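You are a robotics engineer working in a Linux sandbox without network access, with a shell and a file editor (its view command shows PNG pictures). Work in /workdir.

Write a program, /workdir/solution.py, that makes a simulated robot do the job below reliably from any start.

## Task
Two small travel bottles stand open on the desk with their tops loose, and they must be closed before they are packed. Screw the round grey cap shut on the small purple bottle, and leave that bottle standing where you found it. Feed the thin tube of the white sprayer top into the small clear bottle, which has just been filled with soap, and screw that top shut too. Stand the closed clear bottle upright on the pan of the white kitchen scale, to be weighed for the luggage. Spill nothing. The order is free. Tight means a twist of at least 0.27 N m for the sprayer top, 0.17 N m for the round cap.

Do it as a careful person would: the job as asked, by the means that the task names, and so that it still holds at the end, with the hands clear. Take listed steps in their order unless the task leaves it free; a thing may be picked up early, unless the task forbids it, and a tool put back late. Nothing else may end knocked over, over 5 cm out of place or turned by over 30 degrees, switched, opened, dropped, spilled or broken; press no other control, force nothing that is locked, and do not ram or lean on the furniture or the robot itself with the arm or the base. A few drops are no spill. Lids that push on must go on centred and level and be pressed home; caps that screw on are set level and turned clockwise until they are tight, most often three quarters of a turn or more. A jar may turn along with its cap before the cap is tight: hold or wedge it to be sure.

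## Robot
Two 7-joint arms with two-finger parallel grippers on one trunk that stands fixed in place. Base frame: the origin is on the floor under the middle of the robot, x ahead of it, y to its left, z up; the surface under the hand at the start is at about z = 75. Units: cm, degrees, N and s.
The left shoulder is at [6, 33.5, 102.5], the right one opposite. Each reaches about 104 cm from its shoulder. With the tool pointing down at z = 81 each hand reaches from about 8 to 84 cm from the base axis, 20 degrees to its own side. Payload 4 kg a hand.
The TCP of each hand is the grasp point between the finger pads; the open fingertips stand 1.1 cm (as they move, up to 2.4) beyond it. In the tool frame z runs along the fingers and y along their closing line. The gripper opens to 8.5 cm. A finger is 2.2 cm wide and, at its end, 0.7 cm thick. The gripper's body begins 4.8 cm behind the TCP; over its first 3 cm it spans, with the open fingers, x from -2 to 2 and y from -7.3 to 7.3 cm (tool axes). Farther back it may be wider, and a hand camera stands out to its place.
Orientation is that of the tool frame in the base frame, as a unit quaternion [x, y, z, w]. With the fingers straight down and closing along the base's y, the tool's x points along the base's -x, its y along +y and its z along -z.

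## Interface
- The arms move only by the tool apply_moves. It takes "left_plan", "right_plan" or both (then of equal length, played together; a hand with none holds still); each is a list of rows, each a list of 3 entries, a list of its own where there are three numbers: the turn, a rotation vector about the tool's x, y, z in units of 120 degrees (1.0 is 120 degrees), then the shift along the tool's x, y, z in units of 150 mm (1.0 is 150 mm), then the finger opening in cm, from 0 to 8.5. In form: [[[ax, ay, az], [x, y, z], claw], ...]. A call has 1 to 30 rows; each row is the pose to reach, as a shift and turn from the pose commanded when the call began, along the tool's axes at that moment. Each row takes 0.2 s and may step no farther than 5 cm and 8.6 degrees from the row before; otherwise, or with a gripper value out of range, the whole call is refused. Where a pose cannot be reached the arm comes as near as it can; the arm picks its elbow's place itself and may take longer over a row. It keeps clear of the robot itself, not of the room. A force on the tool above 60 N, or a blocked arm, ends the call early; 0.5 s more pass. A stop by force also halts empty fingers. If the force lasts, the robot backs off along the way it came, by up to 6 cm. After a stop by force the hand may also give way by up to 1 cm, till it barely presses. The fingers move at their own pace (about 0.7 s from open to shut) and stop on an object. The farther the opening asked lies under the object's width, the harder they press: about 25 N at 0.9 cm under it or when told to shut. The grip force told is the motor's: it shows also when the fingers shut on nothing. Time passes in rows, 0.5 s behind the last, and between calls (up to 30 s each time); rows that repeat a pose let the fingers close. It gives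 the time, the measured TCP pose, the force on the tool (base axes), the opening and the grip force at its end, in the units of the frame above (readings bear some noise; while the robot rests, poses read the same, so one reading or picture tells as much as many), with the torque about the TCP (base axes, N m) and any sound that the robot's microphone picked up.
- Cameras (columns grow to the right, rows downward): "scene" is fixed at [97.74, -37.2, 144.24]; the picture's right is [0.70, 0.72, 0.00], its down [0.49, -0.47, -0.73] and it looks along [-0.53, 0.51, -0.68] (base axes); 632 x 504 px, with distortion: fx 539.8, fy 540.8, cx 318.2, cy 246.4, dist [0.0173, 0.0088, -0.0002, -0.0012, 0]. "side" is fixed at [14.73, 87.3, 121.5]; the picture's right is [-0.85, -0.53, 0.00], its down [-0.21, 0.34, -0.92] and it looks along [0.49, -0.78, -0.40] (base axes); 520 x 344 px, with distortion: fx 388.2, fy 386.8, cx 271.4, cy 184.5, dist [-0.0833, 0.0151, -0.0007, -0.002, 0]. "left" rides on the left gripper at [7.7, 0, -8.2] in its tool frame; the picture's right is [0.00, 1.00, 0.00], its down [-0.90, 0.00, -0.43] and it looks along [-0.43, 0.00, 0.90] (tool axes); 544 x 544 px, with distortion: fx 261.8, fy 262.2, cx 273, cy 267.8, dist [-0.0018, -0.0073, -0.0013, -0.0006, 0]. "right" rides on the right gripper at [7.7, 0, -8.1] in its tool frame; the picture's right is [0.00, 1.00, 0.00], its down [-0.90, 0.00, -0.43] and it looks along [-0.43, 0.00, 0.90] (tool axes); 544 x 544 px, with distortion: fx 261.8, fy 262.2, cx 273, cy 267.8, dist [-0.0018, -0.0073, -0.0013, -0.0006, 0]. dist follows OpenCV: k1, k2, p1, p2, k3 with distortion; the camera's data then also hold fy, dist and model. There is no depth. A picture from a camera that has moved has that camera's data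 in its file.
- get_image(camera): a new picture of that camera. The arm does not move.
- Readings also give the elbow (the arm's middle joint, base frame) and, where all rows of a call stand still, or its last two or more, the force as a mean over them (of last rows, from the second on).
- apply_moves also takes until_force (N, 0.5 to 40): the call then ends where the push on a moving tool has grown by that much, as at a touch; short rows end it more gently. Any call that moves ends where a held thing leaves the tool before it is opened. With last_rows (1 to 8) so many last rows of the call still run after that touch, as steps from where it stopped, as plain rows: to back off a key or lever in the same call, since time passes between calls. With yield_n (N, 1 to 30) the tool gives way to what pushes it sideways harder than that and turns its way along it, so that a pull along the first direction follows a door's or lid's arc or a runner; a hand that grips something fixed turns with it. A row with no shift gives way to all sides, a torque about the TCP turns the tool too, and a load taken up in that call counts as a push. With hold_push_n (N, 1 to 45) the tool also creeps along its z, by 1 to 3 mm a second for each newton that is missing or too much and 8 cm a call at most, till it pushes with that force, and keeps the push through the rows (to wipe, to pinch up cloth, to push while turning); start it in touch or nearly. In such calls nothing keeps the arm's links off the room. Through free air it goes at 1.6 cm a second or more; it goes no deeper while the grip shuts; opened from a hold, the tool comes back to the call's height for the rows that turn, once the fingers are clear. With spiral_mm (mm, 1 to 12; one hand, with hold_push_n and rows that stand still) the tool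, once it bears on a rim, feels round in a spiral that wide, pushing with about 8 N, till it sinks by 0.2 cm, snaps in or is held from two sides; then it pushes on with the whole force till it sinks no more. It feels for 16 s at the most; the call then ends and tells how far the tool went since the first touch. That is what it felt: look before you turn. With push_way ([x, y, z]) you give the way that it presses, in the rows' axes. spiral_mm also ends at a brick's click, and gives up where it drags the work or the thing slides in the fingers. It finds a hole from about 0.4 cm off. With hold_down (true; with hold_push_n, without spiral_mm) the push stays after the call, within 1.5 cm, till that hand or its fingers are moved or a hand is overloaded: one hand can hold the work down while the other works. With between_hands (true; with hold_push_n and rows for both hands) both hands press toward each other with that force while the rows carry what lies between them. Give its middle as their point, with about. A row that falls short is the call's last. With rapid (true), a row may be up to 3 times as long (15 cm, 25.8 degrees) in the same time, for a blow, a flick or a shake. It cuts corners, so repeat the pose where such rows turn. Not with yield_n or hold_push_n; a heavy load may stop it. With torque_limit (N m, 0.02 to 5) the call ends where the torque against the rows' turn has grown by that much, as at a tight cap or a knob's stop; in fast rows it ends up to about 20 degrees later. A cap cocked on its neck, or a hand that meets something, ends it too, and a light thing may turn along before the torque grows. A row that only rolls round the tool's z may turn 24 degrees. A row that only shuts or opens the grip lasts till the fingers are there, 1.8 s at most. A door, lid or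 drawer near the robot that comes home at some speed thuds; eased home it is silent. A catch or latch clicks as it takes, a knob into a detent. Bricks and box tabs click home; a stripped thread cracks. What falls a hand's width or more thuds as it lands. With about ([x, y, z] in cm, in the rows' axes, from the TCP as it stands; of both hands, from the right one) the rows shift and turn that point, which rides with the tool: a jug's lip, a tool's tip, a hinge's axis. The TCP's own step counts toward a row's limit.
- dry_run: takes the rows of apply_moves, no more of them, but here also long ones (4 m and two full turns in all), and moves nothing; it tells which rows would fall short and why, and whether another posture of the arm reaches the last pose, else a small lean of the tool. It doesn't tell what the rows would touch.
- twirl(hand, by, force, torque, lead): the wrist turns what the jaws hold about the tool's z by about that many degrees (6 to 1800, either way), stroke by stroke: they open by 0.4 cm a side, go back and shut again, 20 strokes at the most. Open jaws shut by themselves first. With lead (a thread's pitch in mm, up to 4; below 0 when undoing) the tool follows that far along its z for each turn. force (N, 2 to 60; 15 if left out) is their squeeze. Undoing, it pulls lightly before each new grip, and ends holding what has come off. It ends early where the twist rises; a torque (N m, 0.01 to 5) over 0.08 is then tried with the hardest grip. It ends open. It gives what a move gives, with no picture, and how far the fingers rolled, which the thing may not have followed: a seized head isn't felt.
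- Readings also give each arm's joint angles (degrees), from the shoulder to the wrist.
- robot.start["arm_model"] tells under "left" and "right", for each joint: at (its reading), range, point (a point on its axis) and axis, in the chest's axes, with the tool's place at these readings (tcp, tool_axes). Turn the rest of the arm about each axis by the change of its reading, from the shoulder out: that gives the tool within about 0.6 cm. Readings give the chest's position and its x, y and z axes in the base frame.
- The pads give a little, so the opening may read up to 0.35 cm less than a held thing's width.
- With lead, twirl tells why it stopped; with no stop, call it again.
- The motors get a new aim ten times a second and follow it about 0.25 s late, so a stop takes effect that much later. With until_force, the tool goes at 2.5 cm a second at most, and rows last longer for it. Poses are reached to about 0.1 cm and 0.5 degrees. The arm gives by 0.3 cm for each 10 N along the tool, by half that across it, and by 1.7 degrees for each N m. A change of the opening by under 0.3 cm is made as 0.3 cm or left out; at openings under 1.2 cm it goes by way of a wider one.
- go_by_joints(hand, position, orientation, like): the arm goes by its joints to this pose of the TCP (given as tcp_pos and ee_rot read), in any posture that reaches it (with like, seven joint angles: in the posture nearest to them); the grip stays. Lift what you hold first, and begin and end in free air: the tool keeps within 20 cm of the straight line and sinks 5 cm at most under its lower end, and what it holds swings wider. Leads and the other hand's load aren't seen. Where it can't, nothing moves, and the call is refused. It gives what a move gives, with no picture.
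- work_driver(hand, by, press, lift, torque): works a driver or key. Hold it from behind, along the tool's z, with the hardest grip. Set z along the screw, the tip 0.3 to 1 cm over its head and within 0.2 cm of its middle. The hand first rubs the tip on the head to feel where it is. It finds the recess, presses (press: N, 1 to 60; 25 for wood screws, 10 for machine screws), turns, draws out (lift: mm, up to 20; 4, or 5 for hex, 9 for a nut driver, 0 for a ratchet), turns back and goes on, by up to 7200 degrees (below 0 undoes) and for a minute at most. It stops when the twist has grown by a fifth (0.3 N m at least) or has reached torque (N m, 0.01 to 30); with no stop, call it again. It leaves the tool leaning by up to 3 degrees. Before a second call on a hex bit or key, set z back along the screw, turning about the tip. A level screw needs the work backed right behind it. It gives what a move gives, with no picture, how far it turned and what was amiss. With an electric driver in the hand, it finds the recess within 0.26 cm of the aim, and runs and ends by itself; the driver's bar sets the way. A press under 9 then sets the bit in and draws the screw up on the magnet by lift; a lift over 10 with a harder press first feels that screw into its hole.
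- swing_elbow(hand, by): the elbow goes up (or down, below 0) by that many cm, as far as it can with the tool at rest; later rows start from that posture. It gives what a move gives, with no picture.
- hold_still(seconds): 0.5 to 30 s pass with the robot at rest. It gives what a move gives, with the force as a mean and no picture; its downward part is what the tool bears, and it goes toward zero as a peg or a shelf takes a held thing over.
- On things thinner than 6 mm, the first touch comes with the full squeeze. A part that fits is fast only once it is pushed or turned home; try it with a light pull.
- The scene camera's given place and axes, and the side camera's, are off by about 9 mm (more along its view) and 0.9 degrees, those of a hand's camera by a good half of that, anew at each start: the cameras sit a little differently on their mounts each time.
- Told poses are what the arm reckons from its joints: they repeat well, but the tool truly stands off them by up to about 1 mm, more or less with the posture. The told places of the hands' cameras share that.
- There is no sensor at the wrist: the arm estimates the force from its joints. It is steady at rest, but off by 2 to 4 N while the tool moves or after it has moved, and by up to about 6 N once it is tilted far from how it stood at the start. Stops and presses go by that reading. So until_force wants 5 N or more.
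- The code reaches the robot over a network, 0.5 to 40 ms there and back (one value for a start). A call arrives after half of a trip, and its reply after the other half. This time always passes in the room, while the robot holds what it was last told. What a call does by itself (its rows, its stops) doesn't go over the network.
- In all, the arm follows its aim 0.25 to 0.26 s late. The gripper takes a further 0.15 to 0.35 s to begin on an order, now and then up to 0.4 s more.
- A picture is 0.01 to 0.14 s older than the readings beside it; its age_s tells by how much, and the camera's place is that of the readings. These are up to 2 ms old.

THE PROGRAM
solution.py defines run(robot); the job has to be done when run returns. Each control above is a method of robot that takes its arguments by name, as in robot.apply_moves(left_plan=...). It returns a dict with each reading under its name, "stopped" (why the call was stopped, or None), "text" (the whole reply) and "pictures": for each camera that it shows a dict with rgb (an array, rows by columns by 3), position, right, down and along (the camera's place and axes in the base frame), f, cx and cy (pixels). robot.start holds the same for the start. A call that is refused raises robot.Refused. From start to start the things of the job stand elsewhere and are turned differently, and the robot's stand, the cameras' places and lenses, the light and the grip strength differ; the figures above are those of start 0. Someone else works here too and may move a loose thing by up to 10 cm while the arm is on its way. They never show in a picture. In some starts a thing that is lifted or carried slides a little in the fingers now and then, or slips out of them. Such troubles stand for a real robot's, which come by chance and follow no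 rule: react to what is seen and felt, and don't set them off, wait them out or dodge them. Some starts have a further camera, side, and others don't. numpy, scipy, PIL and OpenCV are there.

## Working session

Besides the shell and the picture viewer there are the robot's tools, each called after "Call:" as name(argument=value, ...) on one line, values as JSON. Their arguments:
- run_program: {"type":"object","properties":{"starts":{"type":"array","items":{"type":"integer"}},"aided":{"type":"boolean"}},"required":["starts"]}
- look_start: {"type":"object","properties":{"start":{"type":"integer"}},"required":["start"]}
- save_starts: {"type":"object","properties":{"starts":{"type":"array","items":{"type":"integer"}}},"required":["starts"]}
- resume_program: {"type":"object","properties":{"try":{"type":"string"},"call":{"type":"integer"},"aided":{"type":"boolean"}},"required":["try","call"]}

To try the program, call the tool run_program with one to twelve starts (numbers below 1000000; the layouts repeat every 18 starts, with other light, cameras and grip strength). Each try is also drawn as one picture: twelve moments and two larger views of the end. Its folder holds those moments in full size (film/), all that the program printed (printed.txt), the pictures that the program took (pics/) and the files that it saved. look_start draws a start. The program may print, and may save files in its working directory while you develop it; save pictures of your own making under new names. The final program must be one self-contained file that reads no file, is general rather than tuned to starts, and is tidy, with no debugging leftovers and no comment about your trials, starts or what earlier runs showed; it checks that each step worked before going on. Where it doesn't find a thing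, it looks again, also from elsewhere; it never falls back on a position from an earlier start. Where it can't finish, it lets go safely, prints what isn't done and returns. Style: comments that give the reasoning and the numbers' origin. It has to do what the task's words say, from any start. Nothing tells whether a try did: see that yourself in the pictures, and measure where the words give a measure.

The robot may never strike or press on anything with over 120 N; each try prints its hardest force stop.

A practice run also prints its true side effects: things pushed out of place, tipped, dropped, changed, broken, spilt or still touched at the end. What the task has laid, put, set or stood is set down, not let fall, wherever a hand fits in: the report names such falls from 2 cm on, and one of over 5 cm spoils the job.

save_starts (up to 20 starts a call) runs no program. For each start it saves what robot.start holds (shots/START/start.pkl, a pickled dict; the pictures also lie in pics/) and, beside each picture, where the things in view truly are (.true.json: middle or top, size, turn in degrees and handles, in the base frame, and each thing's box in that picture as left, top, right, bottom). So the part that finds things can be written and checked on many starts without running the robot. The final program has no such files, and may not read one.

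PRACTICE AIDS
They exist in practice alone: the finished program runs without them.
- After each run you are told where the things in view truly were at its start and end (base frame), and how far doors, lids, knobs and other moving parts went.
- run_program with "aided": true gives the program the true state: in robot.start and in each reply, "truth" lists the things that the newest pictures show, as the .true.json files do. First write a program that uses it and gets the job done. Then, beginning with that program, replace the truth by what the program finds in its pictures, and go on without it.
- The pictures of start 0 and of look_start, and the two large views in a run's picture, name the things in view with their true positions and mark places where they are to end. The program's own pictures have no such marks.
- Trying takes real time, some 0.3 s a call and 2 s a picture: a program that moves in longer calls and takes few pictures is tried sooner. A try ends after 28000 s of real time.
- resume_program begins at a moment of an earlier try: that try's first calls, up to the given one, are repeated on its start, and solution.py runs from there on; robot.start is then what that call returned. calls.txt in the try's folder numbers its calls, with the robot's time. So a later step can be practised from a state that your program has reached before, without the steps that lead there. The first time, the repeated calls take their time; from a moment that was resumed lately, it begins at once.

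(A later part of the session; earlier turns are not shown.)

```bash
cd /workdir; ls; wc -l src/*; cat build.sh; cat src/p0_head.py src/p4_plan.py
```

```text
__pycache__
build.sh
dev
pics
runs
shots
solution.py
src
src_old_v1
src_old_v2
start0
tab.py
   83 src/dev_tail.py
   97 src/p0_head.py
  350 src/p1_arm.py
  165 src/p2_things.py
  227 src/p3_see.py
  211 src/p3a_core.py
  277 src/p4_plan.py
  460 src/p5_job.py
   33 src/stub_eyes.py
 1903 total
#!/bin/bash
cd /workdir/src
case $1 in
 stub) cat p0_head.py p1_arm.py p3a_core.py p2_things.py stub_eyes.py p4_plan.py p5_job.py dev_tail.py > ../solution.py;;
 dev) cat p0_head.py p1_arm.py p3a_core.py p2_things.py p3_see.py p4_plan.py p5_job.py dev_tail.py > ../solution.py;;
 final) cat p0_head.py p1_arm.py p3a_core.py p2_things.py p3_see.py p4_plan.py p5_job.py | grep -v '^ *note(' > ../solution.py;;
esac
python -m py_compile ../solution.py
"""Close two travel bottles and stand the clear one on the kitchen scale.

One hand holds a bottle from the side while it stands on the desk; the other sets the top on and
screws it down from above. Things are found by laying their outlines over the hand cameras'
pictures, and are looked at again before each grasp. Lengths are in cm, angles in degrees.
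"""
from collections import namedtuple

import cv2
import numpy as np
from scipy.spatial.transform import Rotation

DESK = 75.0             # height of the desk, from the robot's description
UP = np.array([0.0, 0.0, 1.0])
WIDE = 8.5              # the gripper's full opening
SAFE_HEIGHT = 13.0      # over the desk: the tallest thing of the job, a closed bottle, is 11.3 high

Pose = namedtuple("Pose", "p R")    # a place and the axes (columns) there, in the base frame


class Setback(Exception):
    """A step did not work out; the stage may be begun again from a fresh look."""


class Refusal(Setback):
    """The robot refused a call, and nothing moved."""


class Unfinished(Exception):
    """The stage cannot be done."""


def unit(v):
    v = np.asarray(v, float)
    return v / np.linalg.norm(v, axis=-1, keepdims=True)


def heading(azimuth):
    a = np.radians(azimuth)
    return np.array([np.cos(a), np.sin(a), 0.0])


def azimuth_of(v):
    return float(np.degrees(np.arctan2(v[1], v[0])))


def wrap(angle):
    return (angle + 180.0) % 360.0 - 180.0


def turn(vector):
    """The matrix of a rotation vector given in degrees."""
    return Rotation.from_rotvec(vector, degrees=True).as_matrix()


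def turn_between(R0, R1):
    """The rotation vector (degrees, in the axes R0) that takes R0 to R1."""
    return Rotation.from_matrix(np.swapaxes(R0, -1, -2) @ R1).as_rotvec(degrees=True)


def aim(azimuth, pitch):
    """Tool axes with the fingers along azimuth, pitch below level, closing level.

    The camera is on top; with a pitch over 90 the hand has tipped over and it is underneath.
    """
    h, p = heading(azimuth), np.radians(pitch)
    z = np.cos(p) * h - np.sin(p) * UP
    x = np.sin(p) * h + np.cos(p) * UP
    return np.column_stack([x, np.cross(z, x), z])


def shifted(pose, by):
    return Pose(pose.p + by, pose.R)


def carried(by, local):
    """The pose of something that has the pose local in the frame by."""
    return Pose(by.p + local.p @ by.R.T, by.R @ local.R)


def seen_from(frame, pose):
    """The other way round: a pose in that frame."""
    return Pose((pose.p - frame.p) @ frame.R, frame.R.T @ pose.R)


def between(a, b, step, angle):
    """Poses from a (left out) straight to b, at most step and angle apart."""
    w = turn_between(a.R, b.R)
    n = int(max(np.linalg.norm(b.p - a.p) / step, np.linalg.norm(w) / angle)) + 1
    parts = np.arange(1, n + 1)[:, None] / n
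    return [Pose(p, R) for p, R in zip(a.p + parts * (b.p - a.p), a.R @ turn(parts * w))]


def stacked(poses):
    return Pose(np.array([s.p for s in poses]), np.array([s.R for s in poses]))


# ------------------------------------------------------------------------------------------------
# Planning: which hand does what, and from which side
# ------------------------------------------------------------------------------------------------

STROKE = 80.0           # of the wrist; a longer one would swing the knuckles into the holder's camera
CAP_GRIP = 1.3          # fingertips this far above the cap's rim stay clear of the holder's fingers

Station = namedtuple("Station", "cost holder worker hold")


def lifted(pose, boxes):
    """The pose raised till the whole hand is at SAFE_HEIGHT."""
    lowest = (box_points(boxes, 2) @ pose.R.T + pose.p)[:, 2].min()
    return shifted(pose, max(0.0, DESK + SAFE_HEIGHT - lowest) * UP)


def side_route(place, azimuth, pitch, height):
    """Down to a grasp on a bottle's side, with the bottle 1 cm beyond the TCP, mid pad."""
    R = aim(azimuth, pitch)
    grasp = Pose(place + height * UP - R[:, 2], R)
    return [lifted(shifted(grasp, -5.0 * R[:, 2]), hand_boxes(Bottle.OPEN)),
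            shifted(grasp, -4.0 * R[:, 2] + 2.5 * UP), grasp]


def cap_route(pose, azimuth):
    grasp = Pose(pose.p + (CAP_GRIP + fingertip(2 * Cap.radius)) * UP, aim(azimuth, 90))
    return [shifted(grasp, SAFE_HEIGHT * UP), shifted(grasp, 4.0 * UP), grasp]


def sprayer_route(pose, way, lean, by_hood):
    """Down to the collar, or to the hood where the collar is hemmed in.

    The hand leans by lean toward the hood; with way 1 its camera is over the tube, with -1 opposite.
    """
    level = unit(pose.R[:, 2] * [1, 1, 0])
    R, a = aim(azimuth_of(way * level), 90 - way * lean), np.radians(lean)
    # The pads' rear corner stops 0.25 over the desk. Their front corner goes so far that they
    # cover the collar, or stays just behind it.
    front = pose.p + level * (-1.05 if by_hood else 0.95 + lean / 100)
    front[2] = pose.p[2] - Sprayer.rest.p[2] + 0.25 + 2.2 * np.sin(a)
    grasp = Pose(front - R @ [way * 1.1, 0, fingertip(2 * Sprayer.radius)], R)
    back = lean / 9
    return [shifted(grasp, -back * R[:, 2] + (SAFE_HEIGHT - back * np.cos(a)) * UP),
            shifted(grasp, -3.0 * R[:, 2] + 1.5 * UP), grasp]


def pick_routes(top, pose, anyhow):
    """Routes to a top that lies at that pose, each with its cost."""
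    if isinstance(top, Cap):
        return [(cap_route(pose, azimuth), 0.0) for azimuth in range(-180, 180, 30)]
    if anyhow:
        return [(sprayer_route(pose, way, lean, by_hood), 2.0 * by_hood + lean / 15)
                for by_hood in (False, True) for way in (1, -1) for lean in (5, 20, 35, 45)]
    # A lean of about 45 degrees leaves the hand a good slope both here and over the bottle.
    # The hood is only pushed on, so it is no handle for setting the top on.
    return [(sprayer_route(pose, 1, lean, False), cost) for lean, cost in ((45, 0.0), (37, 0.6))]


def placing(in_hand, place, axis, R):
    """The tool pose, with axes as near to R as can be, that has a held thing at place and along axis."""
    now = R @ in_hand.R[:, 2]
    hinge = np.cross(now, axis)
    R = turn(unit(hinge + 1e-12) * np.degrees(np.arctan2(np.linalg.norm(hinge), now @ axis))) @ R
    return Pose(place - R @ in_hand.p, R)


def feed_route(in_hand, place, azimuth):
    """With the tube down from over the bottle to the seat, and away along the fingers' own line.

    The hand has tipped over for this, so its camera is underneath and sees the tube and the mouth.
    """
    tube = in_hand.R[:, 2]
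    R = aim(azimuth + 180, np.degrees(np.arctan2(tube[2], -tube[0])))
    seat = placing(in_hand, place + Sprayer.seat.p, -UP, R)
    return [shifted(seat, (SAFE_HEIGHT + Sprayer.TUBE) * UP - Sprayer.seat.p), seat, *way_off(seat)]


def way_off(seat):
    away = shifted(seat, -3.5 * seat.R[:, 2] + 1.0 * UP)
    return [shifted(seat, 1.0 * UP), away, lifted(away, hand_boxes(4.0))]


def screw_route(place, holder_azimuth):
    """From above down to the top and through one stroke, with the camera away from the holder."""
    first, last = (aim(holder_azimuth + s * STROKE / 2, 90) for s in (1, -1))
    return [Pose(place + 17.0 * UP, first), Pose(place + 9.3 * UP, first),
            Pose(place + 9.3 * UP, last), Pose(place + 17.0 * UP, last)]


def look_routes(place):
    """Poses that have the place 26 below the camera and 20 degrees up its picture, clear of the fingers."""
    routes = []
    for pitch in (60, 72, 85):
        for azimuth in (0, -30, 30):
            R = aim(azimuth, pitch)
            camera = place + 26.0 * (UP - heading(azimuth) / np.tan(np.radians(pitch + 5.5)))
            routes.append([Pose(camera - R @ [7.7, 0, -8.15], R)] * 2)
    return routes


class Planner:
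    def __init__(self, hands, things, scale):
        self.hands, self.things, self.scale = hands, things, scale
        self.on_desk = []           # places where things have stood: the desk lies between them

    def other(self, hand):
        return self.hands[1 - self.hands.index(hand)]

    def room(self, skip=(), arm=None):
        """The known things but those in skip and those in a hand, and with arm that arm as it stands."""
        held = [hand.held for hand in self.hands]
        known = [t for t in self.things if t.place is not None and t not in skip and t not in held]
        room = Room(np.vstack([np.zeros((0, 3))] + [t.points() for t in known]),
                    scale=self.scale if self.scale in known else None)
        return room if arm is None else room.with_arm(arm.chain, arm.joints, arm.opening)

    def inside(self, place):
        """How far a place lies inside the part of the desk that is known."""
        known = self.on_desk + [t.place for t in self.things if t.place is not None]
        if self.scale.place is not None:
            known = known + list((self.scale.points() + self.scale.place) / 2)      # it may overhang
        hull = cv2.convexHull(np.array(known, np.float32)[:, :2].copy())
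        return cv2.pointPolygonTest(hull, (float(place[0]), float(place[1])), True)

    def picks(self, hand, top, room, anyhow=False):
        """Ways to take the top so that it can be set on its bottle, or with anyhow in whatever way."""
        routes, costs = zip(*pick_routes(top, top.pose, anyhow))
        return hand.choose(routes, hand_boxes(top.OPEN), room, costs)

    def feeds(self, hand, in_hand, place, holder_azimuth, room):
        """Ways to feed the tube in; at right angles to the holder the two cameras tell the most."""
        angles = [sign * angle for sign in (1, -1) for angle in (90, 105, 120, 135, 150)]
        routes = [feed_route(in_hand, place, holder_azimuth + angle) for angle in angles]
        return hand.choose(routes, hand_boxes(3.6), room, [(abs(a) - 90) / 60 for a in angles], margin=0.45)

    def station(self, bottle, place, good_enough=3.0):
        """The easiest way to close the bottle at that place, or None."""
        top, others = bottle.top, self.room(skip=[bottle])
        room = Room(np.vstack([others.points, bottle.hull + place]), scale=others.scale)
        emptied = self.room(skip=[bottle, top])
        # (pitch, height): the flatter the holder, the more room above; the plug under it needs 1.2.
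        grips = [(22, 3.1, 0.0)] + ([] if isinstance(top, Sprayer) else [(20, 4.7, 2.0)])
        kinds = [(azimuth, *grip) for azimuth in range(-110, 111, 10) for grip in grips]
        routes = [side_route(place, *kind[:3]) for kind in kinds]
        best = None
        for holder in self.hands:
            worker = self.other(holder)
            upright = [screw_route(place, azimuth) for azimuth in (-60, 60)]
            if not worker.choose(upright, hand_boxes(4.2), Room([])):
                continue
            if not bottle.capped and not self.picks(worker, top, room):
                continue
            for hold in holder.choose(routes, hand_boxes(Bottle.OPEN), room, [k[3] for k in kinds]):
                if best and (hold.cost >= best.cost or best.cost < good_enough):
                    break
                arm = (holder.chain, hold.last, 2 * bottle.radius)
                cost = hold.cost + self.work(worker, bottle, place, kinds[hold.index][0],
                                             room.with_arm(*arm), emptied, emptied.with_arm(*arm))
                if cost < (best.cost if best else np.inf):
                    best = Station(cost, holder, worker, hold)
        return best

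    def screws(self, hand, place, holder_azimuth, emptied, beside_holder):
        # How the two hands lie to each other is fixed and leaves room; only the arms need checking.
        room = Room(emptied.points, beside_holder.balls, emptied.scale)
        return hand.choose([screw_route(place, holder_azimuth)], hand_boxes(4.2), room)

    def work(self, hand, bottle, place, holder_azimuth, room, emptied, beside_holder):
        """What the second hand's part costs with the holder in place."""
        screws = self.screws(hand, place, holder_azimuth, emptied, beside_holder)
        top = bottle.top
        if not screws or bottle.capped:
            return screws[0].cost if screws else np.inf
        for pick in self.picks(hand, top, room):
            if not isinstance(top, Sprayer):
                return screws[0].cost + pick.cost
            feeds = self.feeds(hand, seen_from(pick.route[-1], top.pose), place, holder_azimuth, beside_holder)
            if feeds:
                return screws[0].cost + pick.cost + feeds[0].cost
        return np.inf

    def free_spots(self, thing, xs):
        """Places on the known desk with room round them, each with a cost: the way there and the crowding."""
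        points = self.room(skip=[thing]).points
        for spot in (np.array([x, y, DESK]) for x in xs for y in range(-32, 33, 4)):
            free = np.linalg.norm(points[:, :2] - spot[:2], axis=1).min()
            if free > 5.5 and self.inside(spot) > -1.0 and floor_under(spot, self.scale, 4.0) == DESK:
                yield spot, np.linalg.norm(spot - thing.place) / 15 - min(free, 12) / 4

    def work_spots(self, bottle):
        """Free places where the bottle can be closed, the best first; both arms reach (56, 0) best."""
        spots = [(cost + np.linalg.norm(spot[:2] - [56, 0]) / 12, *spot)
                 for spot, cost in self.free_spots(bottle, range(44, 72, 4))
                 if np.linalg.norm(spot - bottle.place) > 2]
        found = []
        for cost, *spot in sorted(spots)[:24]:
            station = self.station(bottle, np.array(spot), good_enough=5.0)
            if station:
                found.append((station.cost + cost, *spot))
            if len(found) >= 3:
                break
        return [np.array(spot) for _, *spot in sorted(found)]

    def relay(self, bottle):
        """For a top that lies awkwardly: a hand, its plans to take it and to lay it down, and its pose there."""
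        top = bottle.top
        was, room, emptied = top.pose, self.room(), self.room(skip=[top])
        yaws = range(-60, 61, 20) if isinstance(top, Sprayer) else (0,)
        spots = [(spot, yaw, cost) for spot, cost in self.free_spots(top, range(56, 77, 4)) for yaw in yaws]
        poses = [top.lying(np.append(spot[:2], yaw), None) for spot, yaw, _ in spots]
        takes = [(hand, take) for hand in self.hands for take in self.picks(hand, top, room, anyhow=True)[:3]]
        routes = [pick_routes(top, pose, False)[6 * isinstance(top, Cap)][0] for pose in poses]
        handy = [plan for hand in self.hands
                 for plan in hand.choose(routes, hand_boxes(top.OPEN), emptied, [cost for *_, cost in spots])]
        for plan in sorted(handy, key=lambda plan: plan.cost)[:12]:
            pose = poses[plan.index]
            for hand, take in sorted(takes, key=lambda pair: pair[1].cost):
                route = [carried(pose, seen_from(was, step)) for step in take.route]
                lays = hand.choose([route], hand_boxes(top.OPEN), emptied)
                if lays:
                    top.pose = pose
                    helps = self.station(bottle, bottle.place) or self.work_spots(bottle)
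                    top.pose = was
                    if helps:
                        return hand, take, lays[0], pose
                    break
        raise Unfinished(f"no two hands get at the {bottle.name} and its top")

    def carries(self, hand, bottle, grasp, posture, goal, turns, room, high=False):
        """Ways to carry the bottle upright to goal: low, so that it stays standing if it slips."""
        start, points = bottle.place, room.points
        aside = np.cross(UP, unit(goal - start + 1e-6))
        on_scale = max(start[2], goal[2]) > DESK + 1
        heights = [2.8] if on_scale else [1.0, 2.8]
        for height in [SAFE_HEIGHT] if high else heights + [4.2]:
            routes, costs = [], []
            for part, offset in [(0.5, 0)] + [(t, s * d) for d in (6, 12, 19) for s in (1, -1) for t in (0.25, 0.5, 0.75)]:
                corners = np.array([start, start + part * (goal - start) + offset * aside, goal])
                corners[:, 2] = DESK + height
                line = np.vstack([np.linspace(a, b, 25) for a, b in zip(corners, corners[1:])])
                tall = points[points[:, 2] > DESK + height - 0.8]
                gaps = np.linalg.norm(line[:, None, :2] - tall[:, :2], axis=2).min(1, initial=99) - bottle.radius
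                if gaps.min() < min(1.5, gaps[0] - 0.1, gaps[-1] - 0.1) or self.inside(corners[1]) < -3:
                    continue
                for by in turns:
                    poses = [Pose(at + turn(t * by * UP) @ (grasp.p - start), turn(t * by * UP) @ grasp.R)
                             for at, t in zip([*corners, goal], (0, part, 1, 1))]
                    back = shifted(poses[-1], -4.0 * poses[-1].R[:, 2] + 2.5 * UP)
                    routes.append([grasp, *poses, back, lifted(back, hand_boxes(Bottle.OPEN))])
                    costs.append(abs(offset) / 10 + abs(by) / 90 + height / 3)
                if len(routes) >= 5 * len(turns):
                    break
            plans = hand.choose(routes, hand_boxes(Bottle.OPEN), room, costs, start=posture)
            if plans:
                return plans
        return []

    def removal(self, bottle, goal, turns, high):
        """The hand and the grasp that take the bottle to goal most easily, or None."""
        kinds = [(azimuth, pitch, cost) for azimuth in range(-75, 76, 15)
                 for pitch, cost in ((40, 0.0), (30, 0.3), (50, 0.5), (22, 1.0))]
        routes = [side_route(bottle.place, azimuth, pitch, 4.0) for azimuth, pitch, _ in kinds]
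        # The clutter stands at the back of the desk, so a grasp from the front is the safest.
        costs = [cost + (azimuth / 60) ** 2 for azimuth, _, cost in kinds]
        room, emptied = self.room(), self.room(skip=[bottle])
        grasps = [(plan.cost, i, plan.index, plan) for i, hand in enumerate(self.hands)
                  for plan in hand.choose(routes, hand_boxes(Bottle.OPEN), room, costs)[:8]]
        best = None
        for cost, i, _, plan in sorted(grasps):
            if best and cost + 1.5 > best[0]:
                break
            carries = self.carries(self.hands[i], bottle, plan.route[-1], plan.last, goal, turns, emptied, high)
            if carries and (not best or cost + carries[0].cost < best[0]):
                best = (cost + carries[0].cost, self.hands[i], plan)
        return best and best[1:]
```

```bash
cd /workdir; cat dev/mc.py
```

```text
import os; os.environ['OPENBLAS_NUM_THREADS']='1'
import pickle,numpy as np,time,sys,traceback,builtins,copy
exec(''.join(open(f'/workdir/src/{f}.py').read() for f in('p0_head','p1_arm','p3a_core','p2_things','p3_see','p4_plan','p5_job')))
START=pickle.load(open('/workdir/shots/0/start.pkl','rb')); START.pop('pictures',None)
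LOG=[]
def note(*a): pass
def print(*a): LOG.append(' '.join(map(str,a)).replace('Trouble in ','').replace('closing the ','').replace(' where it was found',''))
class FakeEyes:
    def __init__(s,link,scale): s.R=link.robot; s.doubts=[]; s.scale=scale
    def shoot(s,hand): pass
    def calibrate(s,*a): pass
    def find(s,things,views,len_):
        for t in things:
            if t.pose is not None: t.forget(NEARBY)
            p=s.R.T.get(t)
            if p is not None and t not in s.R.on and np.linalg.norm(t.row(p)[:2]-t.circle[0])<t.circle[1]: t.pose=p
    def confirm(s,t,views,insist=True):
        p=s.R.T[t]
        if np.linalg.norm(p.p-t.place)>1.6:
            if insist: raise Setback(f'the {t.name} is not where it was')
        else: t.pose=p
    def sight_stood(s,hand): hand.held.pose=s.R.T[hand.held]; hand.in_hand=seen_from(hand.pose,hand.held.pose)
    def sight_carried(s,hand): pass
    def sight_top(s,hand,holder): hand.in_hand=seen_from(hand.pose,s.R.T[hand.held])
Eyes=FakeEyes
class Fake:
    class Refused(Exception): pass
    def __init__(s):
        s.start=copy.deepcopy(START); s.C={h:Chain(START,h) for h in('left','right')}
        s.q={h:s.C[h].at.astype(float) for h in s.C}; s.o={h:8.5 for h in s.C}; s.att={h:None for h in s.C}; s.T={}; s.on={}; s.turned={}; s.n=0; s.hits={}; s.event=None
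    def pose(s,h): t=s.C[h].forward(s.q[h][None])[0]; return Pose(t.p[0],t.R[0])
    def reply(s,**k):
        r=dict(stopped=None,**k) if 'stopped' not in k else k; s.n+=1
        if s.n>3000: raise RuntimeError('endless')
        for h in s.C:
            p=s.pose(h); r.update({h+'_tcp_pos':p.p,h+'_ee_rot':Rotation.from_matrix(p.R).as_quat(),h+'_joint angles':s.q[h],h+'_opening':s.o[h]})
        return r
    def follow(s,h):
        P=s.pose(h)
        if s.att[h]: t,loc=s.att[h]; s.T[t]=carried(P,loc)
        for top,b in s.on.items(): s.T[top]=carried(s.T[b],top.seat)
        mine=s.att[h] and s.att[h][0]
        for t,p in s.T.items():
            if t is mine or s.on.get(t) is mine and mine or np.linalg.norm(p.p-P.p)>35: continue
            hull=circles(t.radius,np.linspace(.5,t.mouth,8)) if isinstance(t,Bottle) else t.hull
            pts=hull@p.R.T+p.p; g=box_gaps(hand_boxes(s.o[h]+.9),(pts-P.p)@P.R).min()
            if isinstance(mine,Bottle): a=s.T[mine].p; near=pts[pts[:,2]>a[2]+.1]; g=min(g,np.linalg.norm(near[:,:2]-a[:2],axis=1).min(initial=9)-mine.radius)
            if g<=0: s.hits.setdefault((h[0],t.name),s.n)
    def go_by_joints(s,hand,position,orientation,like):
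        q,miss=s.C[hand].solve(Pose(np.array([position]),Rotation.from_quat(orientation).as_matrix()[None]),np.array([like]),8)
        if miss[0]>.5: raise s.Refused('no way')
        for x in np.linspace(s.q[hand],q[0],6)[1:]: s.q[hand]=x; s.follow(hand)
        if s.event and s.event(s,hand): return s.reply(stopped='the thing left the tool')
        return s.reply()
    def grip(s,h,o):
        P=s.pose(h)
        if o>s.o[h]+.05:
            s.o[h]=o
            if s.att[h]:
                t=s.att[h][0]; s.att[h]=None; p=s.T[t]
                b=next((b for b in s.T if isinstance(b,Bottle) and b.top is t and np.linalg.norm(p.p-s.T[b].p-t.seat.p)<.6),None)
                if b: s.on[t]=b; s.turned[t]=0
                else:
                    new=t.lying(t.row(p),s.scale())
                    if np.linalg.norm(new.p-p.p)>1: LOG.append('FALL %s %.1f'%(t.name,np.linalg.norm(new.p-p.p)))
                    s.T[t]=new
        elif o<s.o[h]-.05 and not s.att[h]:
            s.o[h]=o; c=P.p+1.2*P.R[:,2]; best=None
            for t,p in s.T.items():
                if isinstance(t,Scale): continue
                lo,hi=(1,6) if isinstance(t,Bottle) else (1,3) if isinstance(t,Cap) else (-3,0)
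                d=np.linalg.norm(p.p+np.linspace(lo,hi,9)[:,None]*p.R[:,2]-c,axis=1).min()
                if d<1.6 and (not best or d<best[0]): best=(d,t)
            if best and o<2*best[1].radius:
                t=best[1]; s.o[h]=2*t.radius
                if t not in s.on: s.att[h]=(t,seen_from(P,s.T[t]))
    def scale(s):
        t=next(t for t in s.T if isinstance(t,Scale)); c=Scale(); c.pose=s.T[t]; return c
    def apply_moves(s,until_force=None,**k):
        (name,rows),=k.items(); h=name[:-5]; P=s.pose(h); assert 1<=len(rows)<=30
        for w,d,o in rows:
            goal=Pose(P.p+P.R@d*15,P.R@turn(np.array(w)*120))
            s.q[h]=s.C[h].solve(stacked([goal]),s.q[h][None],6)[0][0]; s.grip(h,o); s.follow(h)
            if until_force and s.att[h]:
                t=s.att[h][0]; p=s.T[t].p
                if isinstance(t,Bottle): z=floor_under(p,s.scale(),t.radius)
                else: z=max([s.T[b].p[2]+t.seat.p[2] for b in s.T if isinstance(b,Bottle) and np.linalg.norm(s.T[b].p[:2]-p[:2])<1]+[0])
                if p[2]<z:
                    s.q[h]=s.C[h].solve(stacked([shifted(goal,(z-p[2])*UP)]),s.q[h][None],6)[0][0]; s.follow(h); return s.reply(stopped='touch')
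        if s.event and s.event(s,h): return s.reply(stopped='the thing left the tool')
        return s.reply()
    def twirl(s,hand,by,force,torque,lead):
        s.grip(hand,s.o[hand]+1.3); c=s.pose(hand).p; t=min(s.on,key=lambda t:np.linalg.norm(s.T[t].p-c))
        r=min(by,t.THREAD-s.turned[t]); s.turned[t]+=r; P=s.pose(hand); s.o[hand]=2*t.radius+1.3
        for a in np.linspace(0,r,6): s.q[hand]=s.C[hand].solve(stacked([Pose(P.p,P.R@turn([0,0,a]))]),s.q[hand][None],4)[0][0]
        return s.reply(**{'fingers rolled':r,'stopped':'twist' if r<by else None})
def clear_of(t,pose,T,gap=0.6):
    hull=lambda t,p:(t.hull@p.R.T+p.p)[:,:2]
    for o,p in T.items():
        if o is t: continue
        for a,pa,b,pb in((t,pose,o,p),(o,p,t,pose)):
            if isinstance(a,Scale):
                c=Scale(); c.pose=pa
                if c.covers(b.hull@pb.R.T+pb.p,gap).any(): return False
        if np.linalg.norm(hull(t,pose)[:,None]-hull(o,p),axis=2).min()<gap or np.linalg.norm(pose.p[:2]-p.p[:2])<2.5: return False
    return True
def trial(seed,mode):
    g=np.random.default_rng(seed); LOG.clear(); R=Fake(); j=Job(R); off=np.r_[g.choice([-5,0,5],2),0]; T=R.T
    T[j.cap]=j.cap.lying(off+[52,-12,0],None); T[j.sprayer]=j.sprayer.lying(off+[67.5,-5.5,56],None)
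    for t,gen in((j.scale,lambda:[min(49.4,g.uniform(38,75)),g.uniform(-1,37),0]),(j.purple,lambda:[g.uniform(41,65),g.uniform(-35,30),0]),(j.clear,lambda:[g.uniform(69,85),g.uniform(-26,15),0])):
        while True:
            p=t.lying(off+gen(),None)
            if clear_of(t,p,T): T[t]=p; break
    desc=' '.join('%s%s'%(t.name[:2],t.row(T[t]).round()[:2].astype(int)) for t in j.things)
    home=[T[j.purple].p]; what=['']
    def shove(t,far,yaw):
        for _ in range(99):
            p=t.lying(t.row(T[t])+far*heading(g.uniform(0,360))+[0,0,yaw*g.uniform(-1,1)],None)
            if clear_of(t,p,T) and 40<p.p[0]-off[0]<85 and p.p[1]-off[1]>-35: T[t]=p; break
        else: T[t]=t.lying(t.row(T[t]),None)
        what[0]+=' %s->%s'%(t.name,t.row(T[t]).round())
    if mode=='move':
        victim=j.things[g.integers(5)]
        def ev(R,h):
            if R.n>24 and R.att[h] is None and np.linalg.norm(R.pose(h).p-T[victim].p)<22 and victim not in R.on and not any(a and a[0] is victim for a in R.att.values()):
                R.event=None; shove(victim,g.uniform(4,10),0 if victim is j.scale else 40); home[0]=T[j.purple].p if victim is j.purple else home[0]
        R.event=ev
    if mode=='drop':
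        victim=j.things[g.integers(2,5)]
        def ev(R,h):
            if R.att[h] and R.att[h][0] is victim and T[victim].p[2]>75.8+1.5*isinstance(victim,Top) and g.random()<.4:
                R.event=None; R.att[h]=None; R.o[h]=0; shove(victim,g.uniform(0,12) if isinstance(victim,Top) else .5,180); return True
        R.event=ev
    t0=time.process_time()
    try: j.run()
    except Exception: LOG.append(traceback.format_exc()[-700:])
    ok=all(R.turned.get(t)==t.THREAD for t in(j.cap,j.sprayer)) and np.linalg.norm(T[j.purple].p-home[0])<1.5 and np.linalg.norm(T[j.clear].p-R.scale().pan)<3.5 and not any(R.att.values())
    return ok,'%d %s n%d %.0fs %s%s %s %s'%(seed,'ok' if ok else 'FAIL',R.n,time.process_time()-t0,desc,what[0],R.hits or '',LOG or ''),bool(R.hits or len(LOG)>(mode!='plain'))
if __name__=='__main__':
    import multiprocessing as mp,functools
    mode=sys.argv[1]; seeds=range(int(sys.argv[2]),int(sys.argv[3])) if sys.argv[2][0]!=',' else [int(x) for x in sys.argv[2][1:].split(',')]; n=0
    with mp.Pool(2) as P:
        for ok,text,odd in P.imap(functools.partial(trial,mode=mode),seeds):
            n+=ok
            if odd or not ok or len(seeds)<9: builtins.print(text[:900],flush=True)
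    builtins.print(n,'of',len(seeds))
```

```bash
cd /workdir; cat src/p5_job.py
```

```text
# ------------------------------------------------------------------------------------------------
# The job
# ------------------------------------------------------------------------------------------------

ANY_TURN = (0, -25, 25, -50, 50, -75, 75)      # of a carried bottle about its own axis
ATTEMPTS = 6            # for each stage
EMPTY = 1.2             # fingers that have shut farther hold none of the things
PITCH = 2.5             # mm a turn, of both threads
# Where to feel for a top's seat: the collar has only 0.15 of play on the neck.
PROBES = np.vstack([circles(0.0, [0], 1), circles(0.2, [0], 6), circles(0.0, [0], 1), circles(0.4, [0], 12)])
# Places to look at, for the left hand; the right one takes their mirror images. A picture takes in
# 50 by 30 of the desk, so each place within the arms' reach shows in four or more.
LOOKS = [(46, 26), (63, 26), (80, 24), (80, -6), (63, -6), (46, -6)]
MORE_LOOKS = [(38, 8), (38, 40), (55, 42), (72, 40), (88, 8), (72, 8), (55, 8)]


class Job:
    def __init__(self, robot):
        self.link = Link(robot)
        self.hands = [Hand(self.link, side) for side in ("left", "right")]
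        self.cap, self.sprayer, self.scale = Cap(), Sprayer(), Scale()
        self.purple, self.clear = purple_bottle(self.cap), clear_bottle(self.sprayer)
        self.things = [self.scale, self.purple, self.clear, self.sprayer, self.cap]
        self.planner = Planner(self.hands, self.things, self.scale)
        self.eyes = Eyes(self.link, self.scale)
        self.purple_home = None     # where the purple bottle belongs, once it has been moved

    # ---- getting about

    def boxes(self, hand):
        boxes = hand_boxes(hand.opening)
        if hand.held is self.sprayer:
            tube = (hand.in_hand.p + np.outer(np.linspace(0, Sprayer.TUBE, 5), hand.in_hand.R[:, 2])) * [1, 0, 1]
            boxes = np.vstack([boxes, np.stack([tube - [0.6, 0, 0.6], tube + 0.6], 1)])
        return boxes

    def travel(self, hand, plan):
        other = self.planner.other(hand)
        if not other.way_out:
            try:
                self.park(other)
            except Setback:         # this hand may be what hems it in
                self.park(hand)
                self.park(other)
        hand.travel(plan.route[0], plan.first, self.boxes(hand), self.planner.room(arm=other))

    def park(self, hand):
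        """Take an idle hand to its own side, out of the other's way."""
        rest = Pose(np.array([44.0, 1.4 * hand.chain.shoulder[1], DESK + 22]), aim(0, 70))
        if np.linalg.norm(hand.pose.p - rest.p) > 3:
            posture = min(hand.chain.postures(stacked([rest]))[0, :2], key=lambda q: abs(q[4]) + abs(q[6]))
            hand.travel(rest, posture, self.boxes(hand), self.planner.room(arm=self.planner.other(hand)))

    def descend(self, hand, goal, **options):
        hand.way_out.append(hand.pose)
        hand.move(goal, **options)

    def withdraw(self, hand):
        way, hand.way_out = hand.way_out[::-1], []
        if way:
            hand.move(*way)

    def touch_down(self, hand, goal):
        """Lower the hand to goal or till it bears on something; gives how far it stayed above."""
        for _ in range(8):
            before, way = hand.pose.p[2], between(hand.pose, goal, 0.2, 2)
            stopped = hand.play(hand.rows(way[:30]), until_force=8)
            # The force reads up to 4 N off while the arm moves, so a stop counts once it recurs.
            if stopped and (hand.pose.p[2] - goal.p[2] < 0.45 or before - hand.pose.p[2] < 0.15):
                break
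            if not stopped and len(way) <= 30:
                break
        return hand.pose.p[2] - goal.p[2]

    # ---- looking

    def look(self, hand, place):
        """A list with a view of the place from above, or an empty one if this hand cannot get there."""
        room = self.planner.room(arm=self.planner.other(hand)) if self.planner.other(hand).way_out else Room([])
        plans = hand.choose(look_routes(place), self.boxes(hand), room, [0.0, 0.5, 0.5] * 3)
        if plans:
            self.travel(hand, plans[0])
        return [self.eyes.shoot(hand)] if plans else []

    def survey(self):
        """Find all things afresh; if one is missing, look again from other places."""
        seated = [bottle.top for bottle in (self.purple, self.clear) if bottle.capped]
        sought = [thing for thing in self.things if thing not in seated]
        views = []
        for places, leniency in ((LOOKS, 1.0), (MORE_LOOKS, 0.85)):
            for hand, side in zip(self.hands, (1, -1)):
                if hand.asked < WIDE:
                    hand.grip(WIDE)
                own = [view for x, y in places for view in self.look(hand, np.array([x, side * y, DESK]))]
                self.eyes.calibrate(hand, own)
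                views += own
            self.eyes.find(sought, views, leniency)
            missing = [thing for thing in sought if thing.pose is None]
            if not missing:
                return
            for thing in missing:
                if isinstance(thing, Top):      # it may have rolled
                    thing.forget()

    def check_scale(self):
        """See from above, with the nearer of the free hands, that the scale is still where it was."""
        for hand in sorted(self.hands, key=lambda hand: np.linalg.norm(hand.pose.p - self.scale.place)):
            views = [] if hand.held else self.look(hand, self.scale.place)
            if views:
                self.eyes.confirm(self.scale, views)
                return

    def need(self, *things):
        for thing in things:
            if thing.pose is None:
                raise Unfinished(f"the {thing.name} is nowhere to be seen")

    # ---- taking and carrying

    def grasp(self, hand, thing, plan):
        """Go down the plan's route, looking before each leg, and shut the fingers on the thing."""
        planned = thing.pose
        hand.grip(thing.OPEN)
        self.travel(hand, plan)
        views = []
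        for leg, goal in enumerate(plan.route[1:] + plan.route[-1:]):
            arrived = leg == len(plan.route) - 1
            views.append(self.eyes.shoot(hand))
            self.eyes.confirm(thing, views, insist=not arrived)     # from so near, a top hides its bottle
            goal = carried(thing.pose, seen_from(planned, goal))
            if not arrived:
                self.descend(hand, goal, step=2.0)
            elif np.linalg.norm(goal.p - hand.pose.p) > 0.1:
                hand.move(goal)
        if not thing.WIDTHS[0] < hand.grip(0) < thing.WIDTHS[1]:
            hand.grip(thing.OPEN)
            self.eyes.doubts += [(thing, thing.row(thing.pose)[:2])] * 2
            raise Setback(f"the fingers did not shut on the {thing.name}")
        p, R = seen_from(hand.pose, thing.pose)
        # The pads have centred it and turned it into their plane.
        R = turn(np.degrees(np.cross(R[:, 2], unit(R[:, 2] * [1, 0, 1])))) @ R
        hand.held, hand.in_hand, hand.taken_by = thing, Pose(p * [1, 0, 1], R), plan
        self.planner.on_desk.append(thing.place)

    def hold(self, hand, bottle, plan):
        self.grasp(hand, bottle, plan)
        self.eyes.sight_stood(hand)

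    def let_go(self, hand):
        wider = Bottle.OPEN if isinstance(hand.held, Bottle) else min(hand.opening + 1.6, WIDE)
        hand.held = None
        hand.grip(wider)
        self.withdraw(hand)

    def leave(self, hand):
        """Let go of a thing that has been set down, and see that it stays."""
        thing = hand.held
        self.let_go(hand)
        self.eyes.confirm(thing, [self.eyes.shoot(hand)])

    def carry(self, hand, bottle, plan, goal):
        _, *way, down, back, up = plan.route
        hand.way_out = [lifted(hand.pose, self.boxes(hand))]
        hand.move(way[0], step=0.7)
        for pose in way[1:]:
            hand.way_out = []
            hand.move(pose, step=1.6, angle=5)
        self.eyes.sight_carried(hand)
        down = placing(hand.in_hand, goal, UP, down.R)
        hand.move(Pose(np.append(down.p[:2], max(hand.pose.p[2], down.p[2] + 0.6)), down.R))
        # Feel for the floor right down to the desk, in case the scale has been moved away.
        floor = DESK - 0.7 + self.touch_down(hand, shifted(down, (DESK - 0.7 - goal[2]) * UP))
        note("floor", floor - goal[2])
        bottle.pose = Pose(goal, np.eye(3))
        hand.way_out = [up, back]
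        if abs(floor - goal[2]) > 0.9:
            self.let_go(hand)
            raise Setback(f"the {bottle.name} did not come to stand where it should")
        self.leave(hand)

    def carry_on(self, hand, bottle, goal, turns, high=False):
        """Carry the held bottle to goal and stand it there, if this grasp allows."""
        other = self.planner.other(hand)
        self.park(other)
        plans = self.planner.carries(hand, bottle, hand.pose, hand.joints, goal, turns,
                                     self.planner.room(arm=other), high)
        if plans:
            self.carry(hand, bottle, plans[0], goal)
        return bool(plans)

    def remove(self, bottle, goals, turns):
        """Take the bottle to the first of the goals that can be got to."""
        for high in (False, True):
            for goal in goals:
                found = self.planner.removal(bottle, goal, turns, high)
                if found:
                    hand, plan = found
                    self.hold(hand, bottle, plan)
                    if not self.carry_on(hand, bottle, goal, turns, high):
                        hand.barred.append(plan.first)
                        raise Setback(f"no way for the {bottle.name}")
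                    return
        raise Unfinished(f"no hand can move the {bottle.name}")

    # ---- closing a bottle

    def close(self, bottle):
        """Close the bottle where it stands if both hands get at it there, else at a free spot."""
        if bottle.top.pose is None and bottle.turned is not None:
            bottle.capped = True        # a top that was lost over its bottle may well sit on it
        self.need(*[bottle] if bottle.capped else [bottle, bottle.top])
        for _ in range(3):
            station = self.planner.station(bottle, bottle.place)
            if station:
                break
            self.make_room(bottle)
        else:
            raise Setback(f"no room to close the {bottle.name}")
        holder, worker = station.holder, station.worker
        self.hold(holder, bottle, station.hold)
        if not bottle.capped:
            (self.set_cap if bottle is self.purple else self.feed_sprayer)(worker, holder, bottle)
        if not worker.way_out:
            self.reach_top(worker, holder, bottle)
        self.screw(worker, bottle)
        self.park(worker)
        return holder

    def make_room(self, bottle):
        """Take the bottle to where both hands get at it; if the top is the trouble, lay that elsewhere."""
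        spots = self.planner.work_spots(bottle)
        if spots or bottle.capped:
            if bottle is self.purple and self.purple_home is None:
                self.purple_home = bottle.place
            self.remove(bottle, spots, (0,) if bottle is self.purple else ANY_TURN)
            return
        hand, take, lay, pose = self.planner.relay(bottle)
        self.pick(hand, bottle.top, take)
        hand.taken_by, bottle.top.pose = lay, pose
        self.put_down(hand)
        self.leave(hand)

    def pick(self, hand, top, plan):
        self.grasp(hand, top, plan)
        hand.way_out[1:] = [shifted(hand.pose, 3.0 * UP)]
        self.withdraw(hand)

    def screw_plan(self, hand, holder, bottle):
        plans = self.planner.screws(hand, bottle.place, azimuth_of(holder.pose.R[:, 2]),
                                    self.planner.room(skip=[bottle.top]), self.planner.room(arm=holder))
        if not plans:
            raise Setback(f"no way to the top of the {bottle.name}")
        return plans[0]

    def lower_top(self, hand, holder, bottle, R, gaps):
        """Bring the held top down by those gaps over its seat, aiming anew with both cameras at each."""
        def over(gap):
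            return placing(hand.in_hand, bottle.place + bottle.top.seat.p + gap * UP, bottle.top.seat.R[:, 2], R)

        bottle.turned = 0.0
        for gap in gaps:
            self.descend(hand, over(gap), step=1.0)
            for _ in range(3):
                self.eyes.sight_top(hand, holder)
                off = np.linalg.norm(over(gap).p - hand.pose.p)
                if off > 0.05:
                    hand.move(over(gap), step=1.0)
                if off < 0.5:
                    break
        hand.way_out.append(hand.pose)
        self.feel_for_seat(hand, over(0.0))
        bottle.capped, hand.held = True, None
        bottle.top.forget()

    def feel_for_seat(self, hand, seat):
        """Lower the top onto the neck. If it stays on the rim, try again a little to the sides."""
        rim = -np.inf
        for k, aside in enumerate(PROBES):
            if k:
                hand.move(shifted(hand.pose, 0.9 * UP), shifted(hand.pose, 0.9 * UP + aside - PROBES[k - 1]), step=0.5)
            height = self.touch_down(hand, shifted(seat, aside - 0.4 * UP)) - 0.4
            note("short", aside.round(2), "%.2f" % height)
            # On the rim the cap stands 0.85 over its seat and the collar 0.55; heights are seen to 0.2.
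            if height > 1.5 or hand.opening < hand.held.WIDTHS[0]:
                break
            if height < max(0.27, rim - 0.35):
                return
            rim = max(rim, height)
        raise Setback(f"the {hand.held.name} does not go on")

    def set_cap(self, hand, holder, bottle):
        screw = self.screw_plan(hand, holder, bottle)
        picks = self.planner.picks(hand, self.cap, self.planner.room(arm=holder))
        if not picks:
            raise Setback("no way to take the round cap")
        self.pick(hand, self.cap, picks[0])
        self.travel(hand, screw)
        self.lower_top(hand, holder, bottle, screw.route[0].R, (3.0,))      # lower down the cap hides the neck
        hand.way_out = [shifted(hand.pose, 7.5 * UP)]

    def feed_sprayer(self, hand, holder, bottle):
        room = self.planner.room(skip=[self.sprayer], arm=holder)
        for pick in self.planner.picks(hand, self.sprayer, self.planner.room(arm=holder)):
            feeds = self.planner.feeds(hand, seen_from(pick.route[-1], self.sprayer.pose), bottle.place,
                                       azimuth_of(holder.pose.R[:, 2]), room)
            if feeds:
                break
        else:
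            raise Setback("no way to feed the tube in")
        self.pick(hand, self.sprayer, pick)
        self.travel(hand, feeds[0])
        entry = bottle.mouth + Sprayer.TUBE - Sprayer.seat.p[2]         # the tube's tip is level with the mouth
        self.lower_top(hand, holder, bottle, feeds[0].route[0].R, (entry + 2.0, entry + 0.7))
        hand.way_out = way_off(hand.pose)[::-1]
        hand.grip(hand.opening + 1.1)
        self.withdraw(hand)

    def reach_top(self, hand, holder, bottle):
        """Take the top that sits on the bottle from above; its width tells that it is there."""
        top, plan = bottle.top, self.screw_plan(hand, holder, bottle)
        hand.grip(Cap.OPEN)
        self.travel(hand, plan)
        self.descend(hand, Pose(bottle.place + 12.5 * UP, plan.route[0].R))
        hand.asked = 2 * top.radius + 1.2
        # The fingertips go to the collar's lower rim, or to CAP_GRIP over the cap's.
        tips = top.seat.p[2] + (CAP_GRIP - 0.3 if top is self.cap else -0.7)
        hand.move(Pose(bottle.place + (tips + fingertip(2 * top.radius)) * UP, plan.route[0].R), step=1.0)
        hand.way_out = [shifted(hand.pose, 7.5 * UP)]
        if hand.grip(0) < 2 * top.radius - 0.35:       # the bare necks are 0.6 or more narrower
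            bottle.capped, bottle.turned = False, None
            raise Setback(f"the {top.name} is not on its bottle")

    def stroke(self, hand, first, way, twist):
        """Turn the top by one stroke, on (way 1) or off (-1), and roll the open hand back to first.

        Gives how far the fingers turned, and whether the twist stopped them.
        """
        if way < 0:
            hand.roll(STROKE)
        reply = self.link.call("twirl", hand=hand.side, by=way * STROKE, force=15, torque=twist, lead=way * PITCH)
        hand.asked = hand.opening
        if reply["stopped"] and "twist" not in reply["stopped"]:
            raise Setback(f"the {hand.side} hand was stopped: {reply['stopped']}")
        back = turn_between(hand.pose.R, first.R)[2]
        if abs(back) > 20:
            hand.roll(back)
        return reply["fingers rolled"], bool(reply["stopped"])

    def screw(self, hand, bottle):
        """Turn the top stroke by stroke till the twist has stopped the wrist several times in a row."""
        top, first = bottle.top, hand.pose
        twist, firm = top.TWIST, 0
        for _ in range(18):
            rolled, stopped = self.stroke(hand, first, 1, twist)
            bottle.turned += rolled
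            firm = 0 if not stopped else firm + 1 if rolled < 25 else 1
            note("stroke", bottle.turned, rolled, stopped, twist)
            if firm == top.PULLS:
                break
            # Past the thread's end it is the bottle that turns: a weak grip holds it to about 0.4 N m.
            if rolled >= 25 and bottle.turned > top.THREAD + STROKE:
                twist = max(twist - 0.04, 0.8 * top.TWIST)
        else:
            raise Setback(f"the {top.name} does not get tight")
        if bottle.turned < top.THREAD / 2:
            for _ in range(int(bottle.turned / STROKE) + 2):    # back off, so that it drops level
                self.stroke(hand, first, -1, 1.5 * twist)
            bottle.turned = 0.0
            raise Setback(f"the {top.name} went on askew")
        bottle.tight = True
        self.withdraw(hand)

    # ---- the stages

    def close_purple(self):
        self.need(self.purple)
        if not self.purple.tight:
            self.leave(self.close(self.purple))
        if self.purple_home is not None:
            if np.linalg.norm(self.purple.place - self.purple_home) > 1:
                self.remove(self.purple, [self.purple_home], (0,))
            self.purple_home = None

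    def close_clear(self):
        if not self.clear.tight:
            self.close(self.clear)

    def weigh(self):
        if not self.clear.tight:
            raise Unfinished("it is not closed")
        self.need(self.clear, self.scale)
        if np.linalg.norm(self.clear.place - self.scale.pan) > 3:
            self.check_scale()
            holder = next((hand for hand in self.hands if hand.held), None)
            if not holder or not self.carry_on(holder, self.clear, self.scale.pan, ANY_TURN):
                self.release()
                self.remove(self.clear, [self.scale.pan], ANY_TURN)
            self.check_scale()

    def put_down(self, hand):
        """Set down what the hand still holds: a bottle where it is, a top where it came from."""
        if isinstance(hand.held, Bottle):
            foot = carried(hand.pose, hand.in_hand).p
            height = foot[2] - floor_under(foot, self.scale, hand.held.radius)
            hand.held.pose = Pose(foot - height * UP, np.eye(3))
            if height > 0.2 and hand.opening > EMPTY:
                self.touch_down(hand, shifted(hand.pose, -(height + 0.3) * UP))
            back = shifted(hand.pose, -4.0 * hand.pose.R[:, 2] + 2.5 * UP)
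            hand.way_out = hand.way_out or [lifted(back, hand_boxes(Bottle.OPEN)), back]
        elif hand.opening < EMPTY:
            hand.held.forget()
        else:
            self.withdraw(hand)
            self.travel(hand, hand.taken_by)
            self.descend(hand, shifted(hand.taken_by.route[-1], 2.0 * UP))
            self.touch_down(hand, hand.taken_by.route[-1])

    def release(self):
        """Empty both hands and lift them clear, the one that works on a top first."""
        for hand in sorted(self.hands, key=lambda hand: isinstance(hand.held, Bottle)):
            for _ in range(3):
                try:
                    if hand.held:
                        self.put_down(hand)
                    if hand.held or hand.way_out:
                        self.let_go(hand)
                    if lifted(hand.pose, self.boxes(hand)).p[2] > hand.pose.p[2] + 1.5:
                        hand.move(lifted(hand.pose, self.boxes(hand)))
                    break
                except Setback as trouble:
                    print("While letting go:", trouble)

    def run(self):
        stages = ((self.close_purple, "closing the purple bottle where it was found"),
                  (self.close_clear, "closing the clear bottle"),
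                  (self.weigh, "standing the clear bottle on the scale"))
        surveyed, undone = False, []
        for stage, goal in stages:
            for _ in range(ATTEMPTS):
                try:
                    if not surveyed:
                        self.survey()
                    surveyed, reason = True, None
                    stage()
                    break
                except (Setback, Unfinished) as trouble:
                    print(f"Trouble in {goal}: {trouble}")
                    surveyed, reason = False, str(trouble)
                    self.release()
                    if isinstance(trouble, Unfinished):
                        break
            if reason:
                undone.append(f"{goal} ({reason})")
        self.release()
        for text in undone:
            print("Not done:", text)


def run(robot):
    Job(robot).run()
```

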